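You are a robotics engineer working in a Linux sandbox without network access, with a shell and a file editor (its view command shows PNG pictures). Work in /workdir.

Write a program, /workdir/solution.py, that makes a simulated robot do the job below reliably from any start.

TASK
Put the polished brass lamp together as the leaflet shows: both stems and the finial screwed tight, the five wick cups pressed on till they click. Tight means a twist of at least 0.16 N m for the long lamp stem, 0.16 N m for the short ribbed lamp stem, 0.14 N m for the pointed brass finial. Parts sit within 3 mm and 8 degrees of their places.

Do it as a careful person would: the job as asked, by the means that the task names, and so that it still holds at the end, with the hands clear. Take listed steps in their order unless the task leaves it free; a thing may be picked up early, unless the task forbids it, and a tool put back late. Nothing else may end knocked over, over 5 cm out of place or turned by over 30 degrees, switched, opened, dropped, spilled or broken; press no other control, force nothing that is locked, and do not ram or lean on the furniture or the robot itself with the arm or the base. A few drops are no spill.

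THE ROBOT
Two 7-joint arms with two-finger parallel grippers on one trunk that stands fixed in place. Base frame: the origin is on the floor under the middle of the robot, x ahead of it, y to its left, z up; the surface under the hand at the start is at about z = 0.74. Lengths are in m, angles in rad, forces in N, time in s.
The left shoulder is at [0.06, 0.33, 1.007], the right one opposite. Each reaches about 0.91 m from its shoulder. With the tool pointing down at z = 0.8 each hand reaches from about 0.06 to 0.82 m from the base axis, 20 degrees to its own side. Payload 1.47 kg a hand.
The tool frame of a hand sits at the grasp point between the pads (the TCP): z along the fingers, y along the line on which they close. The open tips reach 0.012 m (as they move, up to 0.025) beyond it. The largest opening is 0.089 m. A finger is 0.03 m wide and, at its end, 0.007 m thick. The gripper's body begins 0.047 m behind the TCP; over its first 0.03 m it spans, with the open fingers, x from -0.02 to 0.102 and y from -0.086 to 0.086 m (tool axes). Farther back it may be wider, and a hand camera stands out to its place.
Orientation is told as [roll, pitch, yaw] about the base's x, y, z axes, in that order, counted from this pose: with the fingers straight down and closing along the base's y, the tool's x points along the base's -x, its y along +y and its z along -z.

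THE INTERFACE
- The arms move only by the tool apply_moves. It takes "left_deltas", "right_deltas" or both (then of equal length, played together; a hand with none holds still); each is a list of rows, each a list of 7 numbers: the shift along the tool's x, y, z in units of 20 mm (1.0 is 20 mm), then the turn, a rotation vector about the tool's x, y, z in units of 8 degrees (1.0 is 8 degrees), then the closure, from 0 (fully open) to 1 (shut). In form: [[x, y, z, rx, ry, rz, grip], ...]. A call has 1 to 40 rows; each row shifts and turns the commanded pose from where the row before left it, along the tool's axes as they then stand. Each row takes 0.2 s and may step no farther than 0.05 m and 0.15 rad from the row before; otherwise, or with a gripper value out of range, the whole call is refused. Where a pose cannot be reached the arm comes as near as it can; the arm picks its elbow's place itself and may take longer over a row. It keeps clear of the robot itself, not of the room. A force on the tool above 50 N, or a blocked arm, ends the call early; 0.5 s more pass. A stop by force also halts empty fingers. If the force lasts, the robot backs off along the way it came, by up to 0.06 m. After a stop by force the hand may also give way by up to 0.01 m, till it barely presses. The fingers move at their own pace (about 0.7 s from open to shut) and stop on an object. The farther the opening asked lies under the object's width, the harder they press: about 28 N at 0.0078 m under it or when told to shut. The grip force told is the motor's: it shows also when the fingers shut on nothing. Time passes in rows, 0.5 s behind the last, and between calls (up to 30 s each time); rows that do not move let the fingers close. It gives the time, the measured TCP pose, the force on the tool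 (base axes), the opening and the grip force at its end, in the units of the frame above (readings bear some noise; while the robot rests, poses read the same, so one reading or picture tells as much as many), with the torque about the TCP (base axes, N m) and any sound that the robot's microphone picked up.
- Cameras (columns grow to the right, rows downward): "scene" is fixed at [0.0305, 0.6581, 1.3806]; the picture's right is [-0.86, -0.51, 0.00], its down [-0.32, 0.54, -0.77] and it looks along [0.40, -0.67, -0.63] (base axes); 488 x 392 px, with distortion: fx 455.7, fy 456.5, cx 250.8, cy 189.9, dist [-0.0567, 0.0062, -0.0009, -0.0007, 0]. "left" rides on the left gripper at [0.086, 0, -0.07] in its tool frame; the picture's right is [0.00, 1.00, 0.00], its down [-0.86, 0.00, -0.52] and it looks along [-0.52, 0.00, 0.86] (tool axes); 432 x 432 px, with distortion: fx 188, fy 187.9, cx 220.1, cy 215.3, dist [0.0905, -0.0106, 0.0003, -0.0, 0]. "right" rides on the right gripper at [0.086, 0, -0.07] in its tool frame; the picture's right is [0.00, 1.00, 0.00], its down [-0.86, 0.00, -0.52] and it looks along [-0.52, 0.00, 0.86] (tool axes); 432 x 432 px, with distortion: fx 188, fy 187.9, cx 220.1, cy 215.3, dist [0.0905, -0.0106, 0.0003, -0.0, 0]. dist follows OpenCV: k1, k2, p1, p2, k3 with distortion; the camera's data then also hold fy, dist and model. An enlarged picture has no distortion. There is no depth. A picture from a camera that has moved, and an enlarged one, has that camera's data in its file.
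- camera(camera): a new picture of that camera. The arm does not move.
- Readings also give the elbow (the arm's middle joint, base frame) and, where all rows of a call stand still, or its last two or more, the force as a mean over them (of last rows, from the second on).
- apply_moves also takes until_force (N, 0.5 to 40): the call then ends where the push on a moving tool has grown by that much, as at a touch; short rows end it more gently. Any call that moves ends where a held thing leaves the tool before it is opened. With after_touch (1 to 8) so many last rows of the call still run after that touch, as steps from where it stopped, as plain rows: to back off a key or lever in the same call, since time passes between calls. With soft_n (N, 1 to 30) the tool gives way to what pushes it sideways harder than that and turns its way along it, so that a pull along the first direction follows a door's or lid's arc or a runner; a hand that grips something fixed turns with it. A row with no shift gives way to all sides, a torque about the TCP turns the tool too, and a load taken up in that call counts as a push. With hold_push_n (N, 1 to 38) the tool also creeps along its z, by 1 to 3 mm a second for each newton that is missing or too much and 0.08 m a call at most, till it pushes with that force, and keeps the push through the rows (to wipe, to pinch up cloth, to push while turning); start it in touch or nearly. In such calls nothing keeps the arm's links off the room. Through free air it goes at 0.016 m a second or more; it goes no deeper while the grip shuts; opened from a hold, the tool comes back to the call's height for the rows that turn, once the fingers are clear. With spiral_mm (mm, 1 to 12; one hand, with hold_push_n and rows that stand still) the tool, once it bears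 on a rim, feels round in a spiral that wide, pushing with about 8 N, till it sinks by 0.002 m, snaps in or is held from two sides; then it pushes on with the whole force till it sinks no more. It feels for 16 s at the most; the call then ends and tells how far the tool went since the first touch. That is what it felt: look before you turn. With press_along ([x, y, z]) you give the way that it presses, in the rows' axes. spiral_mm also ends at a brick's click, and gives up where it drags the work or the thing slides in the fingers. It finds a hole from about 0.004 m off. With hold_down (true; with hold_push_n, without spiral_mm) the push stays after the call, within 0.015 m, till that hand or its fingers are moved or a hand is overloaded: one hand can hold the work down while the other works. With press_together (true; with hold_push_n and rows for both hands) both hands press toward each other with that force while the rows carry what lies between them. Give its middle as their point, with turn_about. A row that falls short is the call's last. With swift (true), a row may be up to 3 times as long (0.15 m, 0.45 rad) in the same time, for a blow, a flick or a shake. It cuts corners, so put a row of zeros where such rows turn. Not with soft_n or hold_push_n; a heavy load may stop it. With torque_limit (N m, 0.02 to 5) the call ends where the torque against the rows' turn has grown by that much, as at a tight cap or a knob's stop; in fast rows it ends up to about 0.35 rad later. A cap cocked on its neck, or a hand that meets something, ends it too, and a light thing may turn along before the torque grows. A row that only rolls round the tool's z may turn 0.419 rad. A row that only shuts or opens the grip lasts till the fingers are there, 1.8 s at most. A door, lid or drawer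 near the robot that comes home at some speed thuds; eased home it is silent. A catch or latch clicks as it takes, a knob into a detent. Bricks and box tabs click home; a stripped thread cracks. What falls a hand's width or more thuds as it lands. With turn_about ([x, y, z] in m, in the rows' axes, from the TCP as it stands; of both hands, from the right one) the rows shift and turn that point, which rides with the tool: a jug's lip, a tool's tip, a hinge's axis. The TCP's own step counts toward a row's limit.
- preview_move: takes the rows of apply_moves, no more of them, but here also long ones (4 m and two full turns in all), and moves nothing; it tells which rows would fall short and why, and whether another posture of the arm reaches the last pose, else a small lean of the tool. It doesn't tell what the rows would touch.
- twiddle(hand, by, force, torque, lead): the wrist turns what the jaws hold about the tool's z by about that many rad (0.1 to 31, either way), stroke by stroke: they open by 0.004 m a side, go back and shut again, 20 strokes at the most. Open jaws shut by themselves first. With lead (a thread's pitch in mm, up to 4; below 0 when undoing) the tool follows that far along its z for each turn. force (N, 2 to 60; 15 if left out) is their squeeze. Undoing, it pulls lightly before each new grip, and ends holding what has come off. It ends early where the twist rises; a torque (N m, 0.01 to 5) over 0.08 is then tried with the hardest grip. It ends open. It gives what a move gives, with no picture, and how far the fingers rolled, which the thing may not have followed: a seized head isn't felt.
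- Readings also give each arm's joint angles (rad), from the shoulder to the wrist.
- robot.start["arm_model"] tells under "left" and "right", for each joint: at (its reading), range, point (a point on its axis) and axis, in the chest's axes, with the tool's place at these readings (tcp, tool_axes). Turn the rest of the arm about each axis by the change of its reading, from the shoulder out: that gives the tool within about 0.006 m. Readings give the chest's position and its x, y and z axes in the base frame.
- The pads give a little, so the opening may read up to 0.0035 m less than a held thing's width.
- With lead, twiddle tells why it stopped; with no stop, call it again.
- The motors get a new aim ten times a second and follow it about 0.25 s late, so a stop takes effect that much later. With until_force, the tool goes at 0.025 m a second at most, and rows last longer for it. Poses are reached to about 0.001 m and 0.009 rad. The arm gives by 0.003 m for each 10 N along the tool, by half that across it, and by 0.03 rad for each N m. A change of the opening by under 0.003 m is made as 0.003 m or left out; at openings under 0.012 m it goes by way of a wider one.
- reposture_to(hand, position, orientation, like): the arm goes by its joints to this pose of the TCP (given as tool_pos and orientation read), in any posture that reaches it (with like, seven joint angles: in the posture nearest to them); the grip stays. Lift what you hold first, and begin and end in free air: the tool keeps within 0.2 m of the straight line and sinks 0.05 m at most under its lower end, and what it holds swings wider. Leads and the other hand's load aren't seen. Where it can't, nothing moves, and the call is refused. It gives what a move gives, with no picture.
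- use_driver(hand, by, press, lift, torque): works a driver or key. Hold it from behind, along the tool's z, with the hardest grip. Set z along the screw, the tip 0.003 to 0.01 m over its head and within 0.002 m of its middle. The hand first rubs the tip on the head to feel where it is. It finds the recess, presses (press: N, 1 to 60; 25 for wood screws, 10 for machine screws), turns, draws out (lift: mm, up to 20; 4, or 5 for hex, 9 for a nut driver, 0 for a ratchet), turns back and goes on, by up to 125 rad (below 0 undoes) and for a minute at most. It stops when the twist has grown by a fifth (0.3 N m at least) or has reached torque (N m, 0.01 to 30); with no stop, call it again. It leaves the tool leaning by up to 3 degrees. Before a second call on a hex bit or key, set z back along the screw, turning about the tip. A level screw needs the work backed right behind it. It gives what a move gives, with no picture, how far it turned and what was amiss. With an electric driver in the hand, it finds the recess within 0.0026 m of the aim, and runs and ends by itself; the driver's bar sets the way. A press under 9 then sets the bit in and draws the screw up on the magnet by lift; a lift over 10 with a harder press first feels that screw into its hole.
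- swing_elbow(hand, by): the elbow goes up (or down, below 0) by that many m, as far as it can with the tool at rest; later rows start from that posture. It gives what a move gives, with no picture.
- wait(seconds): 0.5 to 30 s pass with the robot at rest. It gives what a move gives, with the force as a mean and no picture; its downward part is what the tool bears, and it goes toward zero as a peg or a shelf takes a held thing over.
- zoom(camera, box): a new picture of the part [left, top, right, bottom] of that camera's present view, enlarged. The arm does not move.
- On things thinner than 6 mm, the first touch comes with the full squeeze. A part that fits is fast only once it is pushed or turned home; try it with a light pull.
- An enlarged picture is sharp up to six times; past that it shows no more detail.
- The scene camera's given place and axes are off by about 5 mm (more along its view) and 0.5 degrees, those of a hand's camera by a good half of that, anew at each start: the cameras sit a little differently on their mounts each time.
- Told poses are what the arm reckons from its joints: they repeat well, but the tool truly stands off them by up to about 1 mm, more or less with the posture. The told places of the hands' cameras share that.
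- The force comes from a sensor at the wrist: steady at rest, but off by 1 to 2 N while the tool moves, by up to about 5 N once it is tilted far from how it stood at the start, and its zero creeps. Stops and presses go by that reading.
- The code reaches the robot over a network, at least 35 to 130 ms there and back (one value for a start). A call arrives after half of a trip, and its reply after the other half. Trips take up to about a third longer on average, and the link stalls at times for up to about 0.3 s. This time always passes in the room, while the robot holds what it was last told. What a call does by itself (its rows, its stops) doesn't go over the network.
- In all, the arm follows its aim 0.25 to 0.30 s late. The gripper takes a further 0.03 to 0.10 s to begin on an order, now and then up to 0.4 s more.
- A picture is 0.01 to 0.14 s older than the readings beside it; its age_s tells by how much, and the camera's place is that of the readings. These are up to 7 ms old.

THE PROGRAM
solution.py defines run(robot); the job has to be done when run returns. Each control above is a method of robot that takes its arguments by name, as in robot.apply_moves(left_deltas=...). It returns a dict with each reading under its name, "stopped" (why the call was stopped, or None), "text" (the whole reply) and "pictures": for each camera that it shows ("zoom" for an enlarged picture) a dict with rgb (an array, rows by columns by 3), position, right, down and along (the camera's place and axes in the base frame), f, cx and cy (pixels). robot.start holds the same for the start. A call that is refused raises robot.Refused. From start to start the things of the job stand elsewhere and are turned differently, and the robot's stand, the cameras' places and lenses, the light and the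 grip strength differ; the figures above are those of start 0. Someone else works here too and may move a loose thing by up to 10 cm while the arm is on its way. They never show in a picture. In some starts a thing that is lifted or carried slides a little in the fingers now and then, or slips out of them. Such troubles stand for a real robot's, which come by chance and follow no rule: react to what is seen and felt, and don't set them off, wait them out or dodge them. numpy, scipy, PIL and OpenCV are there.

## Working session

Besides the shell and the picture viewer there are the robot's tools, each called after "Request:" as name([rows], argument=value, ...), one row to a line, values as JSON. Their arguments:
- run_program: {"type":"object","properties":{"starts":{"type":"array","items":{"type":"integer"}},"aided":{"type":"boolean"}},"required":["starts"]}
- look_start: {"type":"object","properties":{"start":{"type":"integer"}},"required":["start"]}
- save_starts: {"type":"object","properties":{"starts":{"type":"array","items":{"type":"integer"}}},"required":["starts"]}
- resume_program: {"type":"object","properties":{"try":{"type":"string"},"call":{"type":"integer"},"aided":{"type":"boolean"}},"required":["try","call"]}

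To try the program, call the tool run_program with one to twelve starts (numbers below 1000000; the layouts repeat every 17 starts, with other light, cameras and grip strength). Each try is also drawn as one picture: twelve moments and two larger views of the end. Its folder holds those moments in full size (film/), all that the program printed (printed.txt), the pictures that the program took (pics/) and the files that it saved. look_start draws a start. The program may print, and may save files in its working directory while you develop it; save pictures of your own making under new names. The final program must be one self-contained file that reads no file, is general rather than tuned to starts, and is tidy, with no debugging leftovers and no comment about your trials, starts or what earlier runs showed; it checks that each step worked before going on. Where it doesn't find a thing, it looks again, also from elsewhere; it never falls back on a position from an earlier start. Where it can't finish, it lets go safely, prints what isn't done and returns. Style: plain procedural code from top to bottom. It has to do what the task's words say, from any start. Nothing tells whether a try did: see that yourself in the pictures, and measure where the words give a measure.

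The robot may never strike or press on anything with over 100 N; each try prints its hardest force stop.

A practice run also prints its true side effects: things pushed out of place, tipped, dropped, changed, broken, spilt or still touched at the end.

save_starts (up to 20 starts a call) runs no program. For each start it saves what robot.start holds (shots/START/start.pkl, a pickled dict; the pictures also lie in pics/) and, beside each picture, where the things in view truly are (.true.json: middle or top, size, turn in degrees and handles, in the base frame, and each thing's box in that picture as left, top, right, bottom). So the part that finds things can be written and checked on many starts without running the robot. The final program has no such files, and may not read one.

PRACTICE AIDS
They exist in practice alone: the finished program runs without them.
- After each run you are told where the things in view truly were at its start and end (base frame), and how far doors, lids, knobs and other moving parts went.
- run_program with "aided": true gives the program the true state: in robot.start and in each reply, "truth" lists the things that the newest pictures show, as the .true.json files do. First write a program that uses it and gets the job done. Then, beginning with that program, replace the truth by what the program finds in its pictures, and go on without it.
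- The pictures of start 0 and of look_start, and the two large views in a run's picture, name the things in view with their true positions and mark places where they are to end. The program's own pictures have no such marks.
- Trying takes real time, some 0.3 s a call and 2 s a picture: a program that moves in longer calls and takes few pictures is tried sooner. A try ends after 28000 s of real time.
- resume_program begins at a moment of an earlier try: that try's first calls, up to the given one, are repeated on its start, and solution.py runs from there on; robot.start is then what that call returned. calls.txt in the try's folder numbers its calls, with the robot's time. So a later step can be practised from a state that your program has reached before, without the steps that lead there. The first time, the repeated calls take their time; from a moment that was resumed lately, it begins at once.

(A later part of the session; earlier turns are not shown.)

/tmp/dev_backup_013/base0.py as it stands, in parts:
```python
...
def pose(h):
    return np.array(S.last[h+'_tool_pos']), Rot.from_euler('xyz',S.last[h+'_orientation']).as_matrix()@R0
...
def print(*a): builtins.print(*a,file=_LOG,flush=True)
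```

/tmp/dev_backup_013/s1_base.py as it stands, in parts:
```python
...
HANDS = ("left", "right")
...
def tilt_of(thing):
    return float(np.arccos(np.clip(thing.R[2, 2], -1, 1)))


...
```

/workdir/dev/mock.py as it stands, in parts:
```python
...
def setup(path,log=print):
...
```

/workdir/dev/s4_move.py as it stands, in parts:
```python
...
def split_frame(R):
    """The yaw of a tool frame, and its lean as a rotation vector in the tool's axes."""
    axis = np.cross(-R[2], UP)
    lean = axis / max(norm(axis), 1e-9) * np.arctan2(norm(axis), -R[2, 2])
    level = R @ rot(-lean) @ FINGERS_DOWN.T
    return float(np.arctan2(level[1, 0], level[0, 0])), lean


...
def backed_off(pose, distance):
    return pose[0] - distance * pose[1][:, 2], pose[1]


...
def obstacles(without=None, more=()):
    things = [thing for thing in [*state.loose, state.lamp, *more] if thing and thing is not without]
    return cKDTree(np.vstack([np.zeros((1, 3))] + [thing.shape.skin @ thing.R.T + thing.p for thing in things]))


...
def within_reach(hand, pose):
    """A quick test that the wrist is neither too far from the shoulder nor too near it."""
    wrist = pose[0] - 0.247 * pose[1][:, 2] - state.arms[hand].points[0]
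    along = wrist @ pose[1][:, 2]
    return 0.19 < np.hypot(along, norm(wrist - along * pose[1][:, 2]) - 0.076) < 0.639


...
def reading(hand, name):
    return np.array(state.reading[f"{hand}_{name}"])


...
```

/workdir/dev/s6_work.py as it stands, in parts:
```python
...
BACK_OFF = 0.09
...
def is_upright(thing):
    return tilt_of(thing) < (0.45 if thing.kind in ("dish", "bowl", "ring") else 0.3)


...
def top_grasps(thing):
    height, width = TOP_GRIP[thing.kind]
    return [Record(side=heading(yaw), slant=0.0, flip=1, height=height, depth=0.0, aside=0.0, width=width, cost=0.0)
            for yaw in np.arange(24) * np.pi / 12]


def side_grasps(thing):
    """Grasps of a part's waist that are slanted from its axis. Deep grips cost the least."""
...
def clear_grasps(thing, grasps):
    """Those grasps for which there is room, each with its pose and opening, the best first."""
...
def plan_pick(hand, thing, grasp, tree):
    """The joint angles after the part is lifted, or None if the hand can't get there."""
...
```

Request:
run_program(starts=[21,22,23,24,25,26,27,28,29], aided=true)

```text
start 21: the program ran to its end; ended at 500 s after 498 calls; force stops 0; side effects: none; picture: runs/014_start21/film.png
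truly, at the start (base frame, m): wide drip dish middle [0.668, 0.249, 0.762], turned -155.0 degrees; brass bead middle [0.481, -0.036, 0.762], turned -6.0 degrees; five-armed lamp ring middle [0.449, 0.193, 0.764], turned 110.0 degrees; brass bead middle [0.717, -0.148, 0.75], turned 1.0 degrees; five-lipped oil bowl middle [0.642, -0.359, 0.763], turned -87.0 degrees; long lamp stem middle [0.694, -0.067, 0.766], turned 135.0 degrees; short ribbed lamp stem middle [0.472, -0.109, 0.766], turned -2.0 degrees; small wick cup middle [0.426, 0.06, 0.765], turned 77.0 degrees; small wick cup middle [0.423, -0.037, 0.765], turned -52.0 degrees; small wick cup middle [0.512, -0.252, 0.765], turned -121.0 degrees; small wick cup middle [0.517, -0.386, 0.753], turned 10.0 degrees; small wick cup middle [0.485, -0.325, 0.765], turned 41.0 degrees; pointed brass finial middle [0.417, -0.212, 0.766], turned 59.0 degrees; brass lamp foot middle [0.579, -0.04, 0.799], turned 90.0 degrees; red felt board middle [0.539, -0.04, 0.746], turned -90.0 degrees; brass lamp leaflet middle [0.873, -0.244, 0.873], turned -87.0 degrees
truly, at the end (base frame, m): wide drip dish middle [0.579, -0.04, 0.808], turned -155.0 degrees; brass bead middle [0.579, -0.039, 0.828], turned -5.0 degrees; five-armed lamp ring middle [0.449, 0.193, 0.764], turned 110.0 degrees; brass bead middle [0.717, -0.148, 0.75], turned 1.0 degrees; five-lipped oil bowl middle [0.642, -0.359, 0.763], turned -87.0 degrees; long lamp stem middle [0.694, -0.067, 0.766], turned 135.0 degrees; short ribbed lamp stem middle [0.409, -0.125, 0.789], turned 170.0 degrees; small wick cup middle [0.426, 0.06, 0.765], turned 77.0 degrees; small wick cup middle [0.599, -0.221, 0.765], turned -45.0 degrees; small wick cup middle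 [0.512, -0.252, 0.765], turned -121.0 degrees; small wick cup middle [0.517, -0.386, 0.753], turned 10.0 degrees; small wick cup middle [0.485, -0.325, 0.765], turned 41.0 degrees; pointed brass finial middle [0.456, -0.196, 0.78], turned -97.0 degrees
Trying again: no grip on the long was found
Trying again: no grip on the long was found
Trying again: no grip on the long was found
Trying again: no grip on the long was found
Trying again: no grip on the long was found
Trying again: no grip on the long was found
Trying again: no grip on the long was found
Trying again: no grip on the long was found
Not finished: no grip on the long was found

start 22: the program ran to its end; ended at 658 s after 622 calls; force stops 0; side effects: none; picture: runs/014_start22/film.png
truly, at the start (base frame, m): wide drip dish middle [0.586, 0.247, 0.762], turned -13.0 degrees; brass bead middle [0.355, 0.128, 0.762], turned 165.0 degrees; five-armed lamp ring middle [0.349, 0.243, 0.764], turned 110.0 degrees; brass bead middle [0.338, -0.031, 0.762], turned 9.0 degrees; five-lipped oil bowl middle [0.492, -0.332, 0.759], turned 127.0 degrees; long lamp stem middle [0.475, 0.143, 0.767], turned 21.0 degrees; short ribbed lamp stem middle [0.638, -0.08, 0.754], turned -28.0 degrees; small wick cup middle [0.291, 0.045, 0.765], turned 17.0 degrees; small wick cup middle [0.331, -0.096, 0.765], turned -117.0 degrees; small wick cup middle [0.364, -0.334, 0.755], turned -135.0 degrees; small wick cup middle [0.31, -0.154, 0.765], turned 165.0 degrees; small wick cup middle [0.3, -0.225, 0.765], turned 88.0 degrees; pointed brass finial middle [0.42, -0.15, 0.765], turned 36.0 degrees; brass lamp foot middle [0.479, 0.01, 0.799], turned 90.0 degrees; red felt board middle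 [0.439, 0.01, 0.746], turned -90.0 degrees; brass lamp leaflet middle [0.77, -0.259, 0.873], turned -87.0 degrees
truly, at the end (base frame, m): wide drip dish middle [0.482, 0.01, 0.808], turned -16.0 degrees; brass bead middle [0.481, 0.011, 0.943], turned 164.0 degrees; five-armed lamp ring middle [0.476, 0.01, 0.921], turned 95.0 degrees; brass bead middle [0.482, 0.011, 0.828], turned 8.0 degrees; five-lipped oil bowl middle [0.492, -0.332, 0.759], turned 127.0 degrees; long lamp stem middle [0.481, 0.011, 0.9], turned -135.0 degrees; short ribbed lamp stem middle [0.638, -0.08, 0.754], turned -28.0 degrees; small wick cup middle [0.291, 0.045, 0.765], turned 17.0 degrees; small wick cup middle [0.331, -0.096, 0.765], turned -117.0 degrees; small wick cup middle [0.384, -0.268, 0.765], turned -87.0 degrees; small wick cup middle [0.31, -0.154, 0.765], turned 165.0 degrees; small wick cup middle [0.3, -0.225, 0.765], turned 88.0 degrees; pointed brass finial middle [0.456, -0.174, 0.78], turned -45.0 degrees; brass lamp foot middle [0.481, 0.011, 0.799], turned 89.0 degrees; red felt board middle [0.439, 0.01, 0.746], turned -90.0 degrees
Trying again: no grip on the short was found
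Trying again: no grip on the short was found
Trying again: no grip on the short was found
Trying again: no grip on the short was found
Trying again: no grip on the short was found
Trying again: no grip on the short was found
Trying again: no grip on the short was found
Trying again: no grip on the short was found
Not finished: no grip on the short was found

start 23: the program ran to its end; ended at 935 s after 989 calls; force stops 0; side effects: none; picture: runs/014_start23/film.png
truly, at the start (base frame, m): wide drip dish middle [0.49, 0.343, 0.762], turned -143.0 degrees; brass bead middle [0.327, 0.149, 0.762], turned -12.0 degrees; five-armed lamp ring middle [0.287, 0.349, 0.764], turned 168.0 degrees; brass bead middle [0.25, -0.02, 0.762], turned -124.0 degrees; five-lipped oil bowl middle [0.404, -0.06, 0.763], turned 71.0 degrees; long lamp stem middle [0.619, 0.237, 0.755], turned -162.0 degrees; short ribbed lamp stem middle [0.323, 0.059, 0.766], turned -74.0 degrees; small wick cup middle [0.238, 0.168, 0.765], turned -101.0 degrees; small wick cup middle [0.511, -0.025, 0.765], turned 32.0 degrees; small wick cup middle [0.306, -0.15, 0.765], turned 120.0 degrees; small wick cup middle [0.315, -0.251, 0.753], turned 2.0 degrees; small wick cup middle [0.428, -0.236, 0.755], turned -160.0 degrees; pointed brass finial middle [0.568, -0.079, 0.753], turned -32.0 degrees; brass lamp foot middle [0.429, 0.11, 0.799], turned 90.0 degrees; brass lamp leaflet middle [0.734, -0.084, 0.873], turned -99.0 degrees; red felt board middle [0.389, 0.11, 0.746], turned -90.0 degrees
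truly, at the end (base frame, m): wide drip dish middle [0.429, 0.11, 0.808], turned -143.0 degrees; brass bead middle [0.43, 0.111, 0.828], turned -15.0 degrees; five-armed lamp ring middle [0.287, 0.349, 0.764], turned 168.0 degrees; brass bead middle [0.25, -0.02, 0.762], turned -124.0 degrees; five-lipped oil bowl middle [0.404, -0.06, 0.763], turned 71.0 degrees; long lamp stem middle [0.43, 0.111, 0.9], turned 135.0 degrees; short ribbed lamp stem middle [0.361, 0.476, 0.777], turned 170.0 degrees; small wick cup middle [0.238, 0.168, 0.765], turned -101.0 degrees; small wick cup middle [0.48, -0.148, 0.765], turned 34.0 degrees; small wick cup middle [0.306, -0.15, 0.765], turned 120.0 degrees; small wick cup middle [0.315, -0.251, 0.753], turned 2.0 degrees; small wick cup middle [0.384, -0.173, 0.765], turned -115.0 degrees; pointed brass finial middle [0.48, -0.293, 0.753], turned -159.0 degrees; brass lamp foot middle [0.43, 0.111, 0.799], turned 89.0 degrees; red felt board middle [0.389, 0.11, 0.746], turned -90.0 degrees
Trying again: no grip on the ring was found
Trying again: no grip on the ring was found
Trying again: no grip on the ring was found
Trying again: no grip on the ring was found
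Trying again: no grip on the ring was found
Trying again: no grip on the ring was found
Trying again: no grip on the ring was found
Trying again: no grip on the ring was found
Not finished: no grip on the ring was found

start 24: the program ran to its end; ended at 1412 s after 1056 calls; force stops 0; side effects: none; picture: runs/014_start24/film.png
truly, at the start (base frame, m): wide drip dish middle [0.611, 0.251, 0.762], turned -50.0 degrees; brass bead middle [0.502, 0.077, 0.762], turned -152.0 degrees; five-armed lamp ring middle [0.399, 0.193, 0.764], turned 110.0 degrees; brass bead middle [0.462, -0.164, 0.762], turned 67.0 degrees; five-lipped oil bowl middle [0.577, -0.206, 0.763], turned 7.0 degrees; long lamp stem middle [0.651, -0.035, 0.765], turned 52.0 degrees; short ribbed lamp stem middle [0.368, -0.029, 0.766], turned 21.0 degrees; small wick cup middle [0.394, -0.1, 0.765], turned 90.0 degrees; small wick cup middle [0.335, -0.108, 0.765], turned -74.0 degrees; small wick cup middle [0.482, -0.295, 0.765], turned 8.0 degrees; small wick cup middle [0.571, -0.394, 0.755], turned -18.0 degrees; small wick cup middle [0.356, -0.18, 0.765], turned -135.0 degrees; pointed brass finial middle [0.645, -0.296, 0.765], turned -165.0 degrees; brass lamp foot middle [0.529, -0.04, 0.799], turned 90.0 degrees; red felt board middle [0.489, -0.04, 0.746], turned -90.0 degrees
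truly, at the end (base frame, m): wide drip dish middle [0.532, -0.038, 0.808], turned -55.0 degrees; brass bead middle [0.531, -0.037, 0.828], turned -153.0 degrees; five-armed lamp ring middle [0.526, -0.037, 0.92], turned 86.0 degrees; brass bead middle [0.531, -0.037, 0.942], turned 56.0 degrees; five-lipped oil bowl middle [0.531, -0.037, 1.008], turned 13.0 degrees; long lamp stem middle [0.531, -0.037, 0.899], turned 61.0 degrees; short ribbed lamp stem middle [0.531, -0.037, 0.99], turned 86.0 degrees; small wick cup middle [0.579, -0.008, 0.938], turned 134.0 degrees; small wick cup middle [0.574, -0.074, 0.938], turned -109.0 degrees; small wick cup middle [0.51, -0.089, 0.938], turned -100.0 degrees; small wick cup middle [0.518, 0.017, 0.938], turned -165.0 degrees; small wick cup middle [0.476, -0.033, 0.938], turned 35.0 degrees; pointed brass finial middle [0.531, -0.037, 1.047], turned 62.0 degrees
The lamp is put together.

start 25: the program ran to its end; ended at 1273 s after 1044 calls; force stops 7, the hardest at 76 N; side effects: sa cup3 is still touched; picture: runs/014_start25/film.png
truly, at the start (base frame, m): wide drip dish middle [0.491, 0.278, 0.762], turned 138.0 degrees; brass bead middle [0.543, 0.085, 0.762], turned 8.0 degrees; five-armed lamp ring middle [0.299, 0.243, 0.764], turned 110.0 degrees; brass bead middle [0.404, -0.11, 0.762], turned 90.0 degrees; five-lipped oil bowl middle [0.516, -0.332, 0.759], turned -25.0 degrees; long lamp stem middle [0.319, 0.079, 0.766], turned 43.0 degrees; short ribbed lamp stem middle [0.287, -0.111, 0.766], turned 174.0 degrees; small wick cup middle [0.294, -0.05, 0.765], turned 90.0 degrees; small wick cup middle [0.236, -0.066, 0.765], turned 50.0 degrees; small wick cup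 middle [0.54, -0.227, 0.765], turned -135.0 degrees; small wick cup middle [0.38, -0.19, 0.765], turned 39.0 degrees; small wick cup middle [0.562, -0.165, 0.755], turned -91.0 degrees; pointed brass finial middle [0.38, -0.354, 0.753], turned -58.0 degrees; brass lamp foot middle [0.429, 0.01, 0.799], turned 90.0 degrees; red felt board middle [0.389, 0.01, 0.746], turned -90.0 degrees; brass lamp leaflet middle [0.734, -0.263, 0.873], turned -100.0 degrees
truly, at the end (base frame, m): wide drip dish middle [0.406, -0.103, 0.808], turned 124.0 degrees; brass bead middle [0.406, -0.103, 0.943], turned 7.0 degrees; five-armed lamp ring middle [0.401, -0.104, 0.921], turned 97.0 degrees; brass bead middle [0.406, -0.104, 0.828], turned 80.0 degrees; five-lipped oil bowl middle [0.516, -0.332, 0.759], turned -25.0 degrees; long lamp stem middle [0.406, -0.103, 0.9], turned 9.0 degrees; short ribbed lamp stem middle [0.406, -0.103, 0.99], turned 20.0 degrees; small wick cup middle [0.455, -0.13, 0.938], turned 62.0 degrees; small wick cup middle [0.396, -0.158, 0.938], turned -69.0 degrees; small wick cup middle [0.332, -0.5, 1.049], turned -143.0 degrees; small wick cup middle [0.447, -0.065, 0.938], turned 79.0 degrees; small wick cup middle [0.35, -0.11, 0.938], turned 41.0 degrees; pointed brass finial middle [0.6, 0.163, 0.768], turned 89.0 degrees; red felt board middle [0.389, 0.01, 0.746], turned -90.0 degrees
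Trying again: the long slipped out of the fingers
Trying again: the short slipped out of the fingers
Trying again: something new lies beside the short
Trying again: the cup did not go on
Trying again: the arm met something on its way
Trying again: the arm met something on its way
Trying again: the arm met something on its way
Trying again: the arm met something on its way
Trying again: the arm met something on its way
Trying again: the arm met something on its way
Trying again: the arm met something on its way
Not finished: the arm met something on its way

start 26: the program ran to its end; ended at 583 s after 549 calls; force stops 0; side effects: none; picture: runs/014_start26/film.png
truly, at the start (base frame, m): wide drip dish middle [0.477, 0.236, 0.762], turned 86.0 degrees; brass bead middle [0.32, 0.169, 0.762], turned 10.0 degrees; five-armed lamp ring middle [0.31, 0.33, 0.764], turned -52.0 degrees; brass bead middle [0.257, 0.006, 0.762], turned 173.0 degrees; five-lipped oil bowl middle [0.514, -0.29, 0.763], turned 154.0 degrees; long lamp stem middle [0.552, 0.132, 0.767], turned -10.0 degrees; short ribbed lamp stem middle [0.375, -0.101, 0.766], turned 90.0 degrees; small wick cup middle [0.236, -0.072, 0.765], turned 63.0 degrees; small wick cup middle [0.252, 0.055, 0.765], turned 2.0 degrees; small wick cup middle [0.404, -0.162, 0.765], turned -87.0 degrees; small wick cup middle [0.373, -0.284, 0.765], turned 92.0 degrees; small wick cup middle [0.546, -0.137, 0.765], turned 40.0 degrees; pointed brass finial middle [0.25, -0.144, 0.765], turned -27.0 degrees; brass lamp foot middle [0.429, 0.01, 0.799], turned 90.0 degrees; red felt board middle [0.389, 0.01, 0.746], turned -90.0 degrees; brass lamp leaflet middle [0.73, -0.247, 0.873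], turned -101.0 degrees
truly, at the end (base frame, m): wide drip dish middle [0.428, 0.012, 0.808], turned 85.0 degrees; brass bead middle [0.32, 0.169, 0.762], turned 10.0 degrees; five-armed lamp ring middle [0.31, 0.33, 0.764], turned -52.0 degrees; brass bead middle [0.428, 0.011, 0.828], turned 171.0 degrees; five-lipped oil bowl middle [0.514, -0.29, 0.763], turned 154.0 degrees; long lamp stem middle [0.428, 0.011, 0.9], turned -161.0 degrees; short ribbed lamp stem middle [0.336, -0.149, 0.789], turned 91.0 degrees; small wick cup middle [0.236, -0.072, 0.765], turned 63.0 degrees; small wick cup middle [0.252, 0.055, 0.765], turned 2.0 degrees; small wick cup middle [0.404, -0.162, 0.765], turned -87.0 degrees; small wick cup middle [0.373, -0.284, 0.765], turned 92.0 degrees; small wick cup middle [0.546, -0.137, 0.765], turned 40.0 degrees; pointed brass finial middle [0.479, -0.174, 0.78], turned -112.0 degrees; brass lamp foot middle [0.428, 0.011, 0.799], turned 89.0 degrees; red felt board middle [0.389, 0.01, 0.746], turned -90.0 degrees
Trying again: no grip on the ring was found
Trying again: no grip on the ring was found
Trying again: no grip on the ring was found
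Trying again: no grip on the ring was found
Trying again: no grip on the ring was found
Trying again: no grip on the ring was found
Trying again: no grip on the ring was found
Trying again: no grip on the ring was found
Not finished: no grip on the ring was found

start 27: the program ran to its end; ended at 659 s after 651 calls; force stops 0; side effects: none; picture: runs/014_start27/film.png
truly, at the start (base frame, m): wide drip dish middle [0.609, 0.293, 0.76], turned 19.0 degrees; brass bead middle [0.587, 0.067, 0.762], turned 80.0 degrees; five-armed lamp ring middle [0.358, 0.358, 0.764], turned -74.0 degrees; brass bead middle [0.553, -0.054, 0.762], turned -1.0 degrees; five-lipped oil bowl middle [0.565, -0.218, 0.763], turned -32.0 degrees; long lamp stem middle [0.62, 0.163, 0.756], turned 39.0 degrees; short ribbed lamp stem middle [0.607, -0.072, 0.757], turned -84.0 degrees; small wick cup middle [0.344, 0.0, 0.765], turned 90.0 degrees; small wick cup middle [0.284, -0.055, 0.765], turned -90.0 degrees; small wick cup middle [0.456, -0.202, 0.765], turned 21.0 degrees; small wick cup middle [0.466, -0.282, 0.754], turned -114.0 degrees; small wick cup middle [0.314, -0.268, 0.765], turned 21.0 degrees; pointed brass finial middle [0.39, -0.26, 0.766], turned -59.0 degrees; brass lamp foot middle [0.479, 0.06, 0.799], turned 90.0 degrees; red felt board middle [0.439, 0.06, 0.746], turned -90.0 degrees; brass lamp leaflet middle [0.743, -0.19, 0.873], turned -90.0 degrees
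truly, at the end (base frame, m): wide drip dish middle [0.48, 0.06, 0.808], turned 12.0 degrees; brass bead middle [0.48, 0.06, 0.828], turned 64.0 degrees; five-armed lamp ring middle [0.484, 0.063, 0.921], turned -58.0 degrees; brass bead middle [0.48, 0.06, 0.943], turned -2.0 degrees; five-lipped oil bowl middle [0.566, -0.218, 0.763], turned -32.0 degrees; long lamp stem middle [0.48, 0.06, 0.9], turned 54.0 degrees; short ribbed lamp stem middle [0.607, -0.073, 0.757], turned -85.0 degrees; small wick cup middle [0.383, -0.099, 0.765], turned 90.0 degrees; small wick cup middle [0.284, -0.055, 0.765], turned -90.0 degrees; small wick cup middle [0.456, -0.202, 0.765], turned 21.0 degrees; small wick cup middle [0.466, -0.283, 0.754], turned -114.0 degrees; small wick cup middle [0.314, -0.268, 0.765], turned 21.0 degrees; pointed brass finial middle [0.586, -0.493, 0.754], turned 133.0 degrees; brass lamp foot middle [0.48, 0.06, 0.799], turned 84.0 degrees; red felt board middle [0.439, 0.06, 0.746], turned -90.0 degrees
Trying again: the fingers took a poor hold of the finial
Trying again: no grip on the short was found
Trying again: no grip on the short was found
Trying again: no grip on the short was found
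Trying again: no grip on the short was found
Trying again: no grip on the short was found
Trying again: no grip on the short was found
Trying again: no grip on the short was found
Trying again: no grip on the short was found
Not finished: no grip on the short was found

start 28: the program ran to its end; ended at 772 s after 687 calls; force stops 0; side effects: none; picture: runs/014_start28/film.png
truly, at the start (base frame, m): wide drip dish middle [0.539, 0.304, 0.762], turned -61.0 degrees; brass bead middle [0.287, 0.182, 0.762], turned -18.0 degrees; five-armed lamp ring middle [0.305, 0.345, 0.764], turned -65.0 degrees; brass bead middle [0.27, 0.091, 0.762], turned -33.0 degrees; five-lipped oil bowl middle [0.346, -0.207, 0.763], turned -2.0 degrees; long lamp stem middle [0.406, 0.165, 0.767], turned 180.0 degrees; short ribbed lamp stem middle [0.518, -0.057, 0.766], turned -73.0 degrees; small wick cup middle [0.264, -0.008, 0.765], turned 31.0 degrees; small wick cup middle [0.323, -0.016, 0.765], turned 2.0 degrees; small wick cup middle [0.313, -0.287, 0.753], turned -28.0 degrees; small wick cup middle [0.25, -0.208, 0.765], turned 16.0 degrees; small wick cup middle [0.439, -0.094, 0.765], turned 88.0 degrees; pointed brass finial middle [0.462, -0.317, 0.754], turned 91.0 degrees; brass lamp foot middle [0.429, 0.06, 0.799], turned 90.0 degrees; red felt board middle [0.389, 0.06, 0.746], turned -90.0 degrees; brass lamp leaflet middle [0.665, -0.147, 0.873], turned -90.0 degrees
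truly, at the end (base frame, m): wide drip dish middle [0.429, 0.058, 0.808], turned -67.0 degrees; brass bead middle [0.287, 0.182, 0.762], turned -18.0 degrees; five-armed lamp ring middle [0.305, 0.345, 0.764], turned -65.0 degrees; brass bead middle [0.429, 0.059, 0.828], turned -23.0 degrees; five-lipped oil bowl middle [0.346, -0.207, 0.763], turned -2.0 degrees; long lamp stem middle [0.429, 0.059, 0.899], turned -73.0 degrees; short ribbed lamp stem middle [0.481, -0.17, 0.789], turned -124.0 degrees; small wick cup middle [0.264, -0.008, 0.765], turned 31.0 degrees; small wick cup middle [0.264, -0.1, 0.765], turned 2.0 degrees; small wick cup middle [0.313, -0.287, 0.753], turned -28.0 degrees; small wick cup middle [0.25, -0.208, 0.765], turned 16.0 degrees; small wick cup middle [0.408, -0.123, 0.765], turned 81.0 degrees; brass lamp foot middle [0.429, 0.059, 0.799], turned 84.0 degrees; red felt board middle [0.389, 0.06, 0.746], turned -90.0 degrees
Trying again: the long slipped out of the fingers
Trying again: the arm met something on its way
Trying again: no grip on the ring was found
Trying again: no grip on the ring was found
Trying again: no grip on the ring was found
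Trying again: no grip on the ring was found
Trying again: no grip on the ring was found
Trying again: no grip on the ring was found
Trying again: no grip on the ring was found
Trying again: no grip on the ring was found
Not finished: no grip on the ring was found

start 29: the program ran to its end; ended at 1673 s after 1426 calls; force stops 0; side effects: none; picture: runs/014_start29/film.png
truly, at the start (base frame, m): wide drip dish middle [0.54, 0.258, 0.762], turned -108.0 degrees; brass bead middle [0.394, 0.085, 0.762], turned 90.0 degrees; five-armed lamp ring middle [0.348, 0.213, 0.764], turned 50.0 degrees; brass bead middle [0.295, 0.023, 0.762], turned 17.0 degrees; five-lipped oil bowl middle [0.516, -0.237, 0.763], turned 18.0 degrees; long lamp stem middle [0.523, 0.074, 0.767], turned -11.0 degrees; short ribbed lamp stem middle [0.559, -0.153, 0.766], turned -50.0 degrees; small wick cup middle [0.287, -0.1, 0.765], turned -45.0 degrees; small wick cup middle [0.425, -0.147, 0.765], turned -159.0 degrees; small wick cup middle [0.314, -0.212, 0.765], turned 126.0 degrees; small wick cup middle [0.374, -0.385, 0.753], turned 103.0 degrees; small wick cup middle [0.513, -0.398, 0.753], turned -18.0 degrees; pointed brass finial middle [0.61, -0.434, 0.754], turned 122.0 degrees; brass lamp foot middle [0.479, -0.04, 0.799], turned 90.0 degrees; red felt board middle [0.439, -0.04, 0.746], turned -90.0 degrees; brass lamp leaflet middle [0.756, -0.239, 0.873], turned -89.0 degrees
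truly, at the end (base frame, m): wide drip dish middle [0.478, -0.038, 0.808], turned -110.0 degrees; brass bead middle [0.478, -0.037, 0.828], turned 89.0 degrees; five-armed lamp ring middle [0.477, -0.032, 0.92], turned 11.0 degrees; brass bead middle [0.478, -0.037, 0.942], turned 5.0 degrees; five-lipped oil bowl middle [0.478, -0.037, 1.008], turned 11.0 degrees; long lamp stem middle [0.478, -0.037, 0.899], turned -70.0 degrees; short ribbed lamp stem middle [0.478, -0.037, 0.99], turned -105.0 degrees; small wick cup middle [0.423, -0.03, 0.938], turned 9.0 degrees; small wick cup middle [0.468, 0.018, 0.938], turned -169.0 degrees; small wick cup middle [0.455, -0.088, 0.938], turned 178.0 degrees; small wick cup middle [0.519, -0.075, 0.938], turned 142.0 degrees; pointed brass finial middle [0.478, -0.037, 1.047], turned -35.0 degrees; brass lamp foot middle [0.478, -0.037, 0.799], turned 88.0 degrees; red felt board middle [0.44, -0.04, 0.746], turned -90.0 degrees
Trying again: the bead slipped out of the fingers
Trying again: the fingers missed the cup
The lamp is put together.
```

View /workdir/runs/014_start24/film.png

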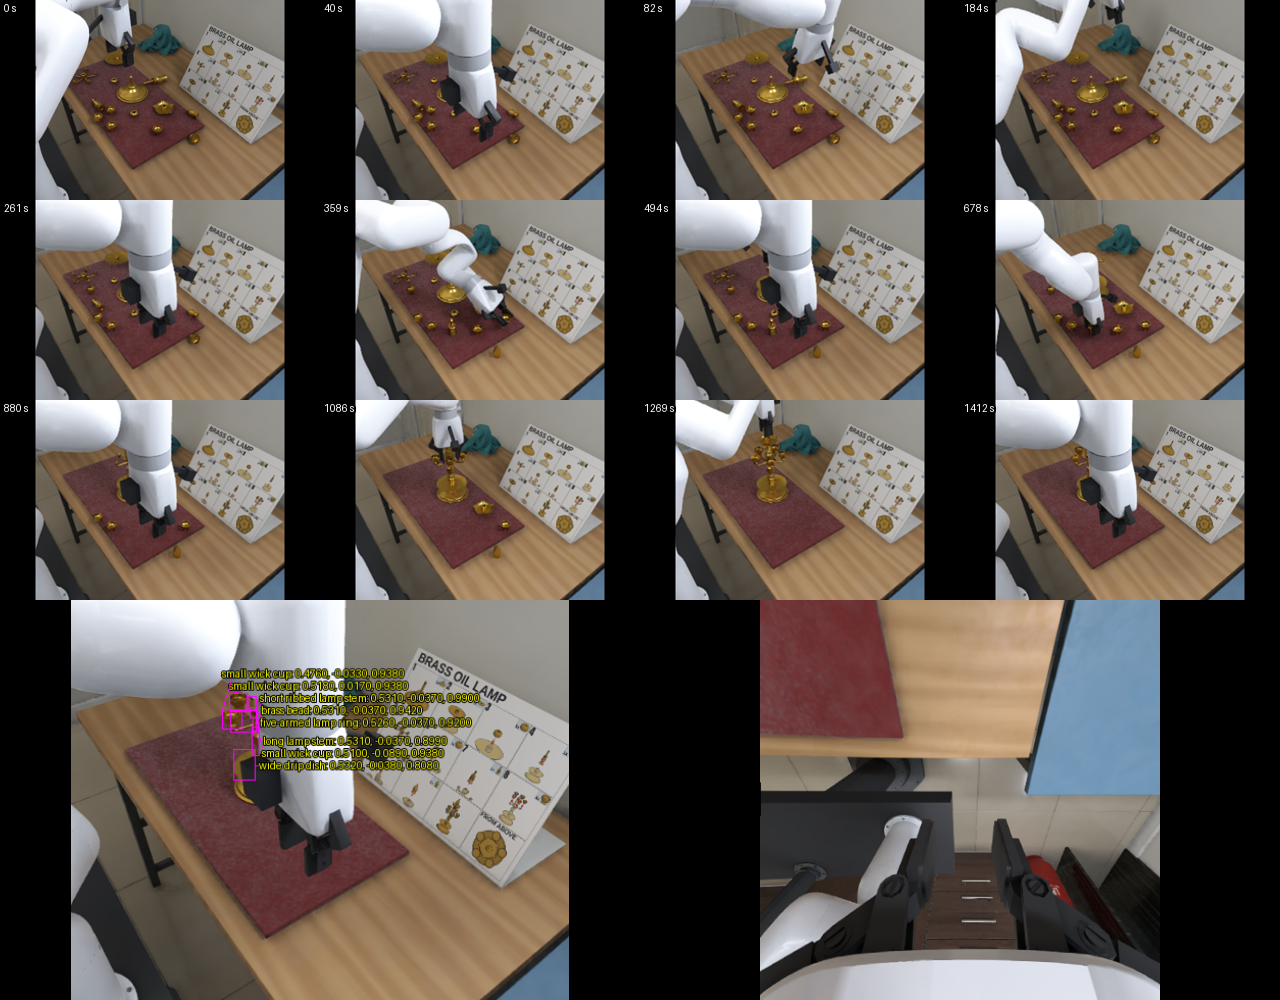

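```bash
cd /workdir/runs; tail -qn1 014_*/dev.txt; grep -hE ' (twist|first|pull|lowered|press|rim|SOUND|PUT|spiral)' 014_start24/dev.txt | cut -c1-130
```

```text
499/498 END real 1108 s cpu 70 s (330996)
657/622 END real 1642 s cpu 60 s (331716)
934/989 END real 2181 s cpu 76 s (334576)
1411/1056 END real 4150 s cpu 69 s (328852)
1273/1044 END real 3590 s cpu 74 s (334468)
582/549 END real 1394 s cpu 78 s (330748)
659/651 END real 1681 s cpu 63 s (334676)
771/687 END real 1895 s cpu 68 s (331820)
1672/1426 END real 4896 s cpu 76 s (329120)
408/345 lowered 2.1 of 48 [0.5 -0] [0.1 -0.2 -1.3]
408/345 PUT dish True
440/372 lowered -0.1 of 28 [-0.5 -0.1] [0 -1 1]
440/372 PUT bead True
473/401 lowered 7.7 of 8 [-1.1 -3] [-2 -1.3 -2.1]
480/402 first stroke 4.75 False [1.4 0.6 -2.6] [-0.06 0.07 0] idle [0.1 0.3 -2.1]
482/403 pull True 0 [0.6 0 -5.1]
547/443 twist 0.02 3.87 [-0.3 1.9 9.6] -2.01
553/447 twist -0.12 3.96 [0.3 0.2 0.3] -2.59
570/461 twist -0.14 3.97 [0.3 0.4 0.4] 1.97
581/471 twist 0.15 3.99 [-1.1 0.5 11.5] 1.83
584/473 twist 0.24 4 [-0.4 0.9 11.4] 1.76
584/473 PUT long True
620/501 lowered 2.2 of 52 [0 -0.6] [0.2 0.1 -0.6]
620/501 PUT ring True
659/531 lowered 25.5 of 28 [-0.1 -0.6] [-0.9 -1.1 -0.5]
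662/532 spiral -0.7 [-0.5 -0.9] stopped in row 2 (right hand): it sank and bears again, or is held from two sides; the commanded p
664/533 lowered again -0.7 [-0.7 -0.7 0.7]
664/533 PUT bead True
701/565 lowered 6 of 8 [0.7 -0.1] [-0.1 -0.8 0.2]
708/566 first stroke 4.56 False [3.2 -1.7 0] [0.09 -0.08 0.02] idle [-0.4 -0.6 -1.9]
712/569 pull True 0 [-0.1 -1.6 -7.9]
780/610 twist 0.03 3.86 [-0.4 0.2 8.2] -2.06
786/614 twist -0.13 3.95 [-0.3 0.8 0.2] -2.62
802/627 twist -0.15 3.96 [0 0.2 0] 2.08
810/634 twist 0.24 3.98 [-0.6 -0.6 10.9] 1.95
810/634 PUT short True
854/664 lowered 5.6 of 8 [0.3 -0.4] [0.7 0.3 2.5]
858/665 spiral -0.5 [-3 0.8] stopped in row 2 (left hand): it sank and bears again, or is held from two sides; the commanded pose 
860/666 lowered again -0.5 [0.3 -0.1 2.6]
865/670 rim [0.8 0.1 17] False
878/683 SOUND (snap)
880/683 press [1.5 0 14.3] [-3.5 3.2 30.7] snap 0.017
882/684 PUT cup True
925/716 lowered 1.9 of 8 [-0.2 0.2] [0.1 -0.5 1.1]
931/720 rim [0.9 0.2 14.5] False
939/729 SOUND (snap)
941/729 press [1.9 0.3 11.9] [-0.6 -2.5 23.3] snap 0.025
943/730 PUT cup True
1001/772 lowered -0.9 of 8 [1.3 -0.4] [3.6 -0.2 0.9]
1008/777 rim [-0.2 1 17] False
1014/784 SOUND (snap)
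1016/784 press [-0.5 1.2 14.2] [-5.6 -2.8 21.1] snap 0.022
1017/785 PUT cup True
1066/818 lowered -0 of 8 [1.2 0.4] [0 -0.5 1.6]
1072/822 rim [-0.1 -0.1 16.1] False
1082/832 SOUND (snap)
1083/832 press [0.8 -1.1 13.5] [-4.1 -4.3 28.4] snap 0.023
1084/833 PUT cup True
1124/861 lowered 5.7 of 8 [0.4 1.3] [0.6 -0.2 1.3]
1129/862 spiral -0.6 [-1 -3] stopped in row 2 (right hand): it sank and bears again, or is held from two sides; the commanded pose
1130/863 lowered again -0.5 [0.3 -0.8 1.4]
1135/867 rim [0.4 0.8 17.1] False
1145/877 SOUND (snap)
1146/877 press [0.6 1.8 14.4] [-2.2 -1.7 26.9] snap 0.023
1147/878 PUT cup True
1190/908 lowered 22 of 30 [0.7 -0.6] [-0.1 -1.5 0.5]
1193/909 spiral 0.9 [0.2 -1] stopped in row 2 (right hand): it sank and bears again, or is held from two sides; the commanded pose
1195/910 lowered again 0.9 [-0.1 -0.6 0.9]
1195/910 PUT bowl True
1232/938 lowered 7.7 of 8 [0.1 -0.3] [0.5 -0.9 0.4]
1239/939 first stroke 4.7 False [2.3 -2.5 1.3] [0.11 -0.02 0.01] idle [0.2 -0.2 -0.8]
1242/941 pull True 0 [0.7 -1.5 -6]
1307/980 twist 0.03 3.87 [0.5 0 8.5] -2.14
1312/984 twist 0.02 3.96 [-0.4 -0.1 10.1] -2.69
1341/1001 twist 0.02 4.68 [-0.6 0.3 9.3] -2.21
1346/1005 twist 0.02 4.76 [0.3 -0.7 10.3] -2.7
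1366/1020 twist -0.05 4.82 [-0.5 0 0] 1.85
1372/1026 twist -0.13 4.82 [0.2 0.1 0.4] 1.82
1380/1033 twist 0.19 4.84 [0.6 -0.3 10.3] 1.68
1384/1036 twist 0.15 4.85 [0.4 -0.7 11.2] 1.63
1386/1038 twist 0.2 4.87 [0.3 -0.4 9.7] 1.56
1389/1041 twist 0.22 4.87 [-1.8 -1.5 11.9] 1.51
1391/1043 twist 0.22 4.88 [-1.8 -1.4 12.1] 1.46
1393/1045 twist 0.23 4.89 [-0.1 -1 11.6] 1.41
1396/1047 twist 0.24 4.9 [0 -0.9 11.4] 1.36
1396/1047 PUT finial True
```

```bash
cd /workdir/runs; grep -vE ' (load|absence|gripped|reposture|stroke|close|twist)' 014_start25/dev.txt | cut -c1-170 | tail -n +5 | awk '{k=$2; if(k==p && k=="lamp"){c++; if(c>2) next} else c=0; p=k; print}'
```

```text
155/171 PICK left long [0.319 0.079 0.767] t 1.6 s 1.34 1 d 0.01 0
171/185 SOUND (thud)
173/187 preview ((left hand would fall short, row 8 (row 8: the arm would meet the robot's body; short by 0.012 m and 0.0 rad; no clear posture reaches the last pose from
173/188 SET DOWN [0.264 0.116 0.752] (-2.35, [-0.003 1.33 0])
174/189 RETRY the long slipped out of the fingers
182/208 stock ((long, [0.335 0.052 0.772], 87, False, 0.891)) missing ()
182/208 PICK left long [0.335 0.052 0.772] t 1.52 s 1.26 1 d 0.012 0
201/223 SET DOWN [0.264 0.092 0.752] (-2.75, [0.003 1.26 -0])
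211/231 down True [0.3 0.4 1.5]
227/239 PICK left cup [0.294 -0.05 0.765] t 0.001
247/254 SET DOWN [0.624 0.068 0.74] (0.785, [-0.005 0.003 0])
258/263 down True [0.2 -0.7 -0.2]
261/266 PICK right short [0.287 -0.111 0.766] t 1.63 s 1.19 1 d 0.012 0.006
287/287 SET DOWN [0.384 -0.268 0.752] (-1.96, [-0 1.19 0])
290/288 RETRY the short slipped out of the fingers
300/307 stock ((short, [0.332 -0.162 0.766], 93, False, 0.943)) missing ()
300/307 PICK right short [0.332 -0.162 0.766] t 1.63 s 1.19 1 d 0.012 0.006
319/322 SET DOWN [0.456 -0.22 0.752] (1.18, [-0.002 1.17 0])
331/330 down True [0.6 0.1 3.9]
342/337 PICK right cup [0.562 -0.165 0.754] t 1.21 s 1.21 -1 d 0.012 0.006
363/355 SET DOWN [0.504 -0.172 0.752] (0.764, [-0.004 0.005 0])
379/364 down True [0.5 -1 0.2]
382/367 PICK right cup [0.504 -0.173 0.767] t 1.21 s 0.612 1 d 0.01 0
401/382 SET DOWN [0.288 -0.148 0.752] (2.35, [0.005 0.612 -0])
409/389 down True [-0.2 -0.7 1.6]
413/392 PICK left finial [0.38 -0.354 0.752] t 1.58 s 0.98 1 d 0.009 0.006
442/413 SET DOWN [0.6 0.164 0.74] (1.57, [0.003 0.98 -0])
453/420 down True [-0.1 -0.3 0.2]
456/423 PICK left dish [0.492 0.278 0.762] t 0.002
475/442 lamp [0.9 -0.5] yaw -0.036 m 1 0.141 abs 0 ERR[-0.3 -0.5 -0.4] t0/0
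484/447 lowered 0.8 of 48 [0 -0.4] [0 -0.1 -2]
484/447 PUT dish True
493/453 PICK right bead [0.404 -0.11 0.762] t 0
514/475 lamp [-0.1 -0.4] yaw -0.041 m 0.993 0.224 abs 0 ERR[-0.3 -0.7 -0.1] t0/0
522/480 lowered 0.3 of 28 [-0.3 0.3] [0.4 -1 0.9]
522/480 PUT bead True
530/486 PICK left long [0.265 0.093 0.813] t 0
552/506 lamp [-0.4 0.9] yaw -0.01 m 0.993 0.226 abs 0 ERR[-0.9 0.1 -0.3] t0/0
556/508 lowered 6 of 8 [0.7 -0.5] [0 -0.2 -2.5]
564/510 pull True 0 [0.9 -0.2 -5.9]
648/568 PUT long True
656/574 PICK right ring [0.304 0.246 0.764] t 0
681/595 lamp [-0.2 -0.7] yaw -0.007 m 0.994 0.25 abs 0 ERR[-0.5 -0 -0.2] t0/0
689/598 lowered 0.6 of 52 [-0.1 -0] [0.7 0.1 -1.5]
689/598 PUT ring True
697/604 PICK left bead [0.543 0.085 0.762] t 0
718/623 lamp [-0.1 1.2] yaw 0.005 m 0.93 0.376 abs 0.01 ERR[-0.7 0.8 0.2] t0/0
726/628 lowered 0.3 of 28 [0.3 -0.2] [0 0.2 -0.2]
726/628 PUT bead True
733/634 PICK right short [0.457 -0.22 0.789] t 0
740/640 RETRY something new lies beside the short
749/659 stock ((cup, [0.503 -0.235 0.765], 6, False, 0.952)) missing ()
749/659 PICK right short [0.456 -0.221 0.789] t 0
773/683 lamp [-0.2 -0.9] yaw 0.039 m 0.995 0.58 abs 0 ERR[-0.7 0.3 0.1] t0/0
778/686 lowered 6.9 of 8 [0.7 0.1] [0.7 -0.3 -2.1]
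786/688 pull True 0 [2 0.9 -4.6]
876/751 PUT short True
880/754 PICK left cup [0.624 0.067 0.753] t 0
907/776 lamp [1.3 -0.4] yaw -0.013 m 0.792 0.177 abs 0.023 ERR[0.5 -0.3 0.2] t0/0
911/778 lowered 2.8 of 8 [-0.4 0.5] [-0.3 0.6 -0.6]
917/783 rim [0.5 -0.5 13.5] False
926/793 SOUND (snap)
927/793 press [0.6 -1.8 11.2] [-2.5 2.7 28] snap 0.022
928/794 PUT cup True
936/800 PICK right cup [0.38 -0.19 0.765] t 0.001
960/820 lamp [-1 0.9] yaw 0.006 m 0.879 0.186 abs 0.009 ERR[-0.3 0.2 -0.3] t0/0
964/822 lowered 0.7 of 8 [0.7 0.3] [0.6 -0.1 2.1]
969/826 rim [0.4 0.4 15] False
975/833 SOUND (snap)
977/833 press [-0.2 1.7 13.2] [-0.7 -0.1 18.9] snap 0.02
978/834 PUT cup True
986/840 PICK right cup [0.236 -0.066 0.765] t 0.001
1011/862 lamp [0.4 -1.6] yaw 0.013 m 0.948 0.33 abs 0.004 ERR[0.1 -1 -0.1] t0/0
1016/865 lowered 0.9 of 8 [0.8 0.3] [0.5 0.4 1.7]
1022/870 rim [0 0.1 15.1] False
1030/879 SOUND (snap)
1031/879 press [1.3 -1 12.4] [-2.4 -0.8 27.9] snap 0.022
1032/880 PUT cup True
1040/886 PICK right cup [0.288 -0.149 0.765] t 0
1063/906 lamp [-0.8 1.8] yaw 1.24 m 0.814 0.177 abs 0.004 ERR[-0.5 0.6 0] t0/0
1070/913 lamp [-0.1 -1] yaw -1.25 m 0.941 0.31 abs 0.005 ERR[-0.5 -0.4 0.2] t0/0
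1072/917 lamp [-0.3 0] yaw -0.002 m 0.953 0.308 abs 0.004 ERR[-0.7 -0.3 0] t0/0
1076/919 lowered 0.3 of 8 [0.6 0.1] [0.8 0 1.4]
1081/923 rim [-0.9 0.5 15.9] False
1085/928 SOUND (snap)
1086/928 press [-1.1 1.2 13.5] [-2.2 -1.8 16.3] snap 0.022
1087/929 PUT cup True
1101/936 PICK right cup [0.503 -0.235 0.765] t 0.097
1129/959 lamp [0.8 0.9] yaw -3.76 m 0.764 0.17 abs 0.021 ERR[-0.2 0.5 -0.2] t0/0
1141/966 lamp [0.5 -1.6] yaw -0.013 m 0.929 0.375 abs 0.015 ERR[0.3 -0.8 0.1] t0/0
1144/968 lowered 12.7 of 8 [0.1 0.3] [0.6 0 0.6]
1161/969 spiral 10.9 [-0.3 -0.3] None (the right tool went since the first touch: [-0.0009, -0.0004, -0.0017])
1162/970 lowered again 11.4 [1 2.3 1.9]
1162/970 PUT cup False
1166/977 lamp [5.3 -2.7] yaw 6.17 m 0.883 0.362 abs 0.002 ERR[-0.4 -0.7 0.2] t0/0
1171/981 lowered 12 of 8 [0.7 -0.1] [0.9 1.5 1.4]
1188/982 spiral 12 [0.7 -0.3] None (the right tool went since the first touch: [0.0, -0.0002, 0.0003])
1189/983 lowered again 12.4 [0.4 2.1 2.1]
1189/983 PUT cup False
1193/990 lamp [7 -2.7] yaw -0.119 m 0.846 0.347 abs 0.029 ERR[-0.3 -1.3 0.1] t0/0
1197/993 lowered 12.4 of 8 [0.3 0.6] [0.8 1 1.7]
1214/994 spiral 12.1 [-1.5 -6.5] None (the right tool went since the first touch: [-0.0021, -0.0068, -0.0001])
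1215/995 lowered again 12.9 [1.5 3.4 2.2]
1215/995 PUT cup False
1219/1002 lamp [1.9 -4.8] yaw -0.057 m 0.88 0.362 abs 0.016 ERR[-0.5 -1.2 -0.1] t0/0
1223/1005 lowered 12.5 of 8 [0.2 0] [0.5 -0.1 1.4]
1241/1006 spiral 11.4 [-0.8 -1.2] None (the right tool went since the first touch: [-0.001, -0.0013, -0.0009])
1242/1007 lowered again 11.9 [0.6 1.6 2.8]
1242/1007 PUT cup False
1243/1008 RETRY the cup did not go on
1243/1010 SET DOWN [0.384 -0.172 0.752] (1.18, [-0 0.004 0])
1246/1012 RETRY the arm met something on its way
1246/1014 SET DOWN [0.384 -0.172 0.752] (1.18, [-0 0.004 0])
1248/1016 RETRY the arm met something on its way
1248/1018 SET DOWN [0.384 -0.172 0.752] (1.18, [-0 0.004 0])
1250/1020 RETRY the arm met something on its way
1250/1022 SET DOWN [0.384 -0.172 0.752] (1.18, [-0 0.004 0])
1252/1024 RETRY the arm met something on its way
1252/1026 SET DOWN [0.384 -0.172 0.752] (1.18, [-0 0.004 0])
1254/1028 RETRY the arm met something on its way
1254/1030 SET DOWN [0.384 -0.172 0.752] (1.18, [-0 0.004 0])
1256/1032 RETRY the arm met something on its way
1256/1034 SET DOWN [0.384 -0.172 0.752] (1.18, [-0 0.004 0])
1259/1036 RETRY the arm met something on its way
1273/1044 END real 3590 s cpu 74 s (334468)
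```

```bash
cd /workdir/dev; ls ../runs/014_start23/ | tr '\n' ' '; cat > d4.py <<'E'
from mock import *
import sys,glob
run,kind=sys.argv[1],sys.argv[2]
path=sorted(glob.glob(f'/workdir/runs/{run}/snap_*_mount.gz'))[-1]
g=setup(path); st=g['state']; globals().update({k:v for k,v in g.items() if not k.startswith('__') and k not in('print',)})
thing=[t for t in st.loose if t.kind==kind][0]
print(thing.p,tilt_of(thing),thing.R[:,2],'lamp',st.lamp.p,{h:reading(h,'joint angles') for h in HANDS})
print(st.arms['left'].range.T)
gs=clear_grasps(thing,side_grasps(thing)+(top_grasps(thing) if is_upright(thing) else [])); print(len(gs))
tree=obstacles()
for gr in gs[:int(sys.argv[3])]:
    print('s%.2f f%d d%.4f a%.3f o%.3f c%.1f'%(gr.slant,gr.flip,gr.depth,gr.aside,gr.opening,gr.cost),'yaw %.2f'%split_frame(gr.pose[1])[0],[(h[0],within_reach(h,gr.pose),within_reach(h,backed_off(gr.pose,BACK_OFF)),plan_pick(h,thing,gr,tree)) for h in HANDS])
E
python3 d4.py 014_start23 ring 4; python3 d4.py 014_start28 ring 3
```

```text
calls.pkl calls.txt dev.txt film film.png pics printed.txt snap_0166_lay_out.gz snap_0609_mount.gz snap_0642_mount.gz snap_0669_mount.gz snap_0754_mount.gz snap_0754_search.gz snap_0875_mount.gz snap_0875_search.gz snap_0898_mount.gz snap_0898_search.gz snap_0915_mount.gz snap_0915_search.gz snap_0932_mount.gz snap_0932_search.gz snap_0949_mount.gz snap_0949_search.gz snap_0966_mount.gz snap_0966_search.gz snap_0983_mount.gz solution.py [0.29 0.36 0.75] 0.002021452219217217 [ 0. -0.  1.] lamp [0.43 0.11 0.75] {'left': array([-0.45, -0.85,  0.27,  2.66,  0.21,  1.32, -0.32]), 'right': array([-0.58, -0.55,  0.01,  2.25,  0.01,  1.44, -0.57])}
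[[-3.05 -2.02 -3.05 -0.05 -3.05 -1.66 -3.05]
 [ 3.05  2.06  3.05  3.16  3.05  3.11  3.05]]
24
s0.00 f1 d0.0000 a0.000 o0.039 c0.0 yaw 0.00 [('l', np.False_, np.True_, None), ('r', np.False_, np.False_, None)]
s0.00 f1 d0.0000 a0.000 o0.039 c0.0 yaw 0.26 [('l', np.False_, np.True_, None), ('r', np.False_, np.False_, None)]
s0.00 f1 d0.0000 a0.000 o0.039 c0.0 yaw 0.52 [('l', np.False_, np.True_, None), ('r', np.False_, np.False_, None)]
s0.00 f1 d0.0000 a0.000 o0.039 c0.0 yaw 0.79 [('l', np.False_, np.True_, None), ('r', np.False_, np.False_, None)]
[0.3  0.34 0.75] 0.002167365133368546 [0. 0. 1.] lamp [0.43 0.06 0.75] {'left': array([-0.98, -1.13,  0.59,  2.67,  0.53,  1.52,  1.37]), 'right': array([-0.59, -0.54,  0.02,  2.24,  0.01,  1.44, -0.57])}
[[-3.05 -2.02 -3.05 -0.05 -3.05 -1.66 -3.05]
 [ 3.05  2.06  3.05  3.16  3.05  3.11  3.05]]
24
s0.00 f1 d0.0000 a0.000 o0.039 c0.0 yaw -0.00 [('l', np.False_, np.True_, None), ('r', np.False_, np.False_, None)]
s0.00 f1 d0.0000 a0.000 o0.039 c0.0 yaw 0.26 [('l', np.False_, np.True_, None), ('r', np.False_, np.False_, None)]
s0.00 f1 d0.0000 a0.000 o0.039 c0.0 yaw 0.52 [('l', np.False_, np.True_, None), ('r', np.False_, np.False_, None)]
```

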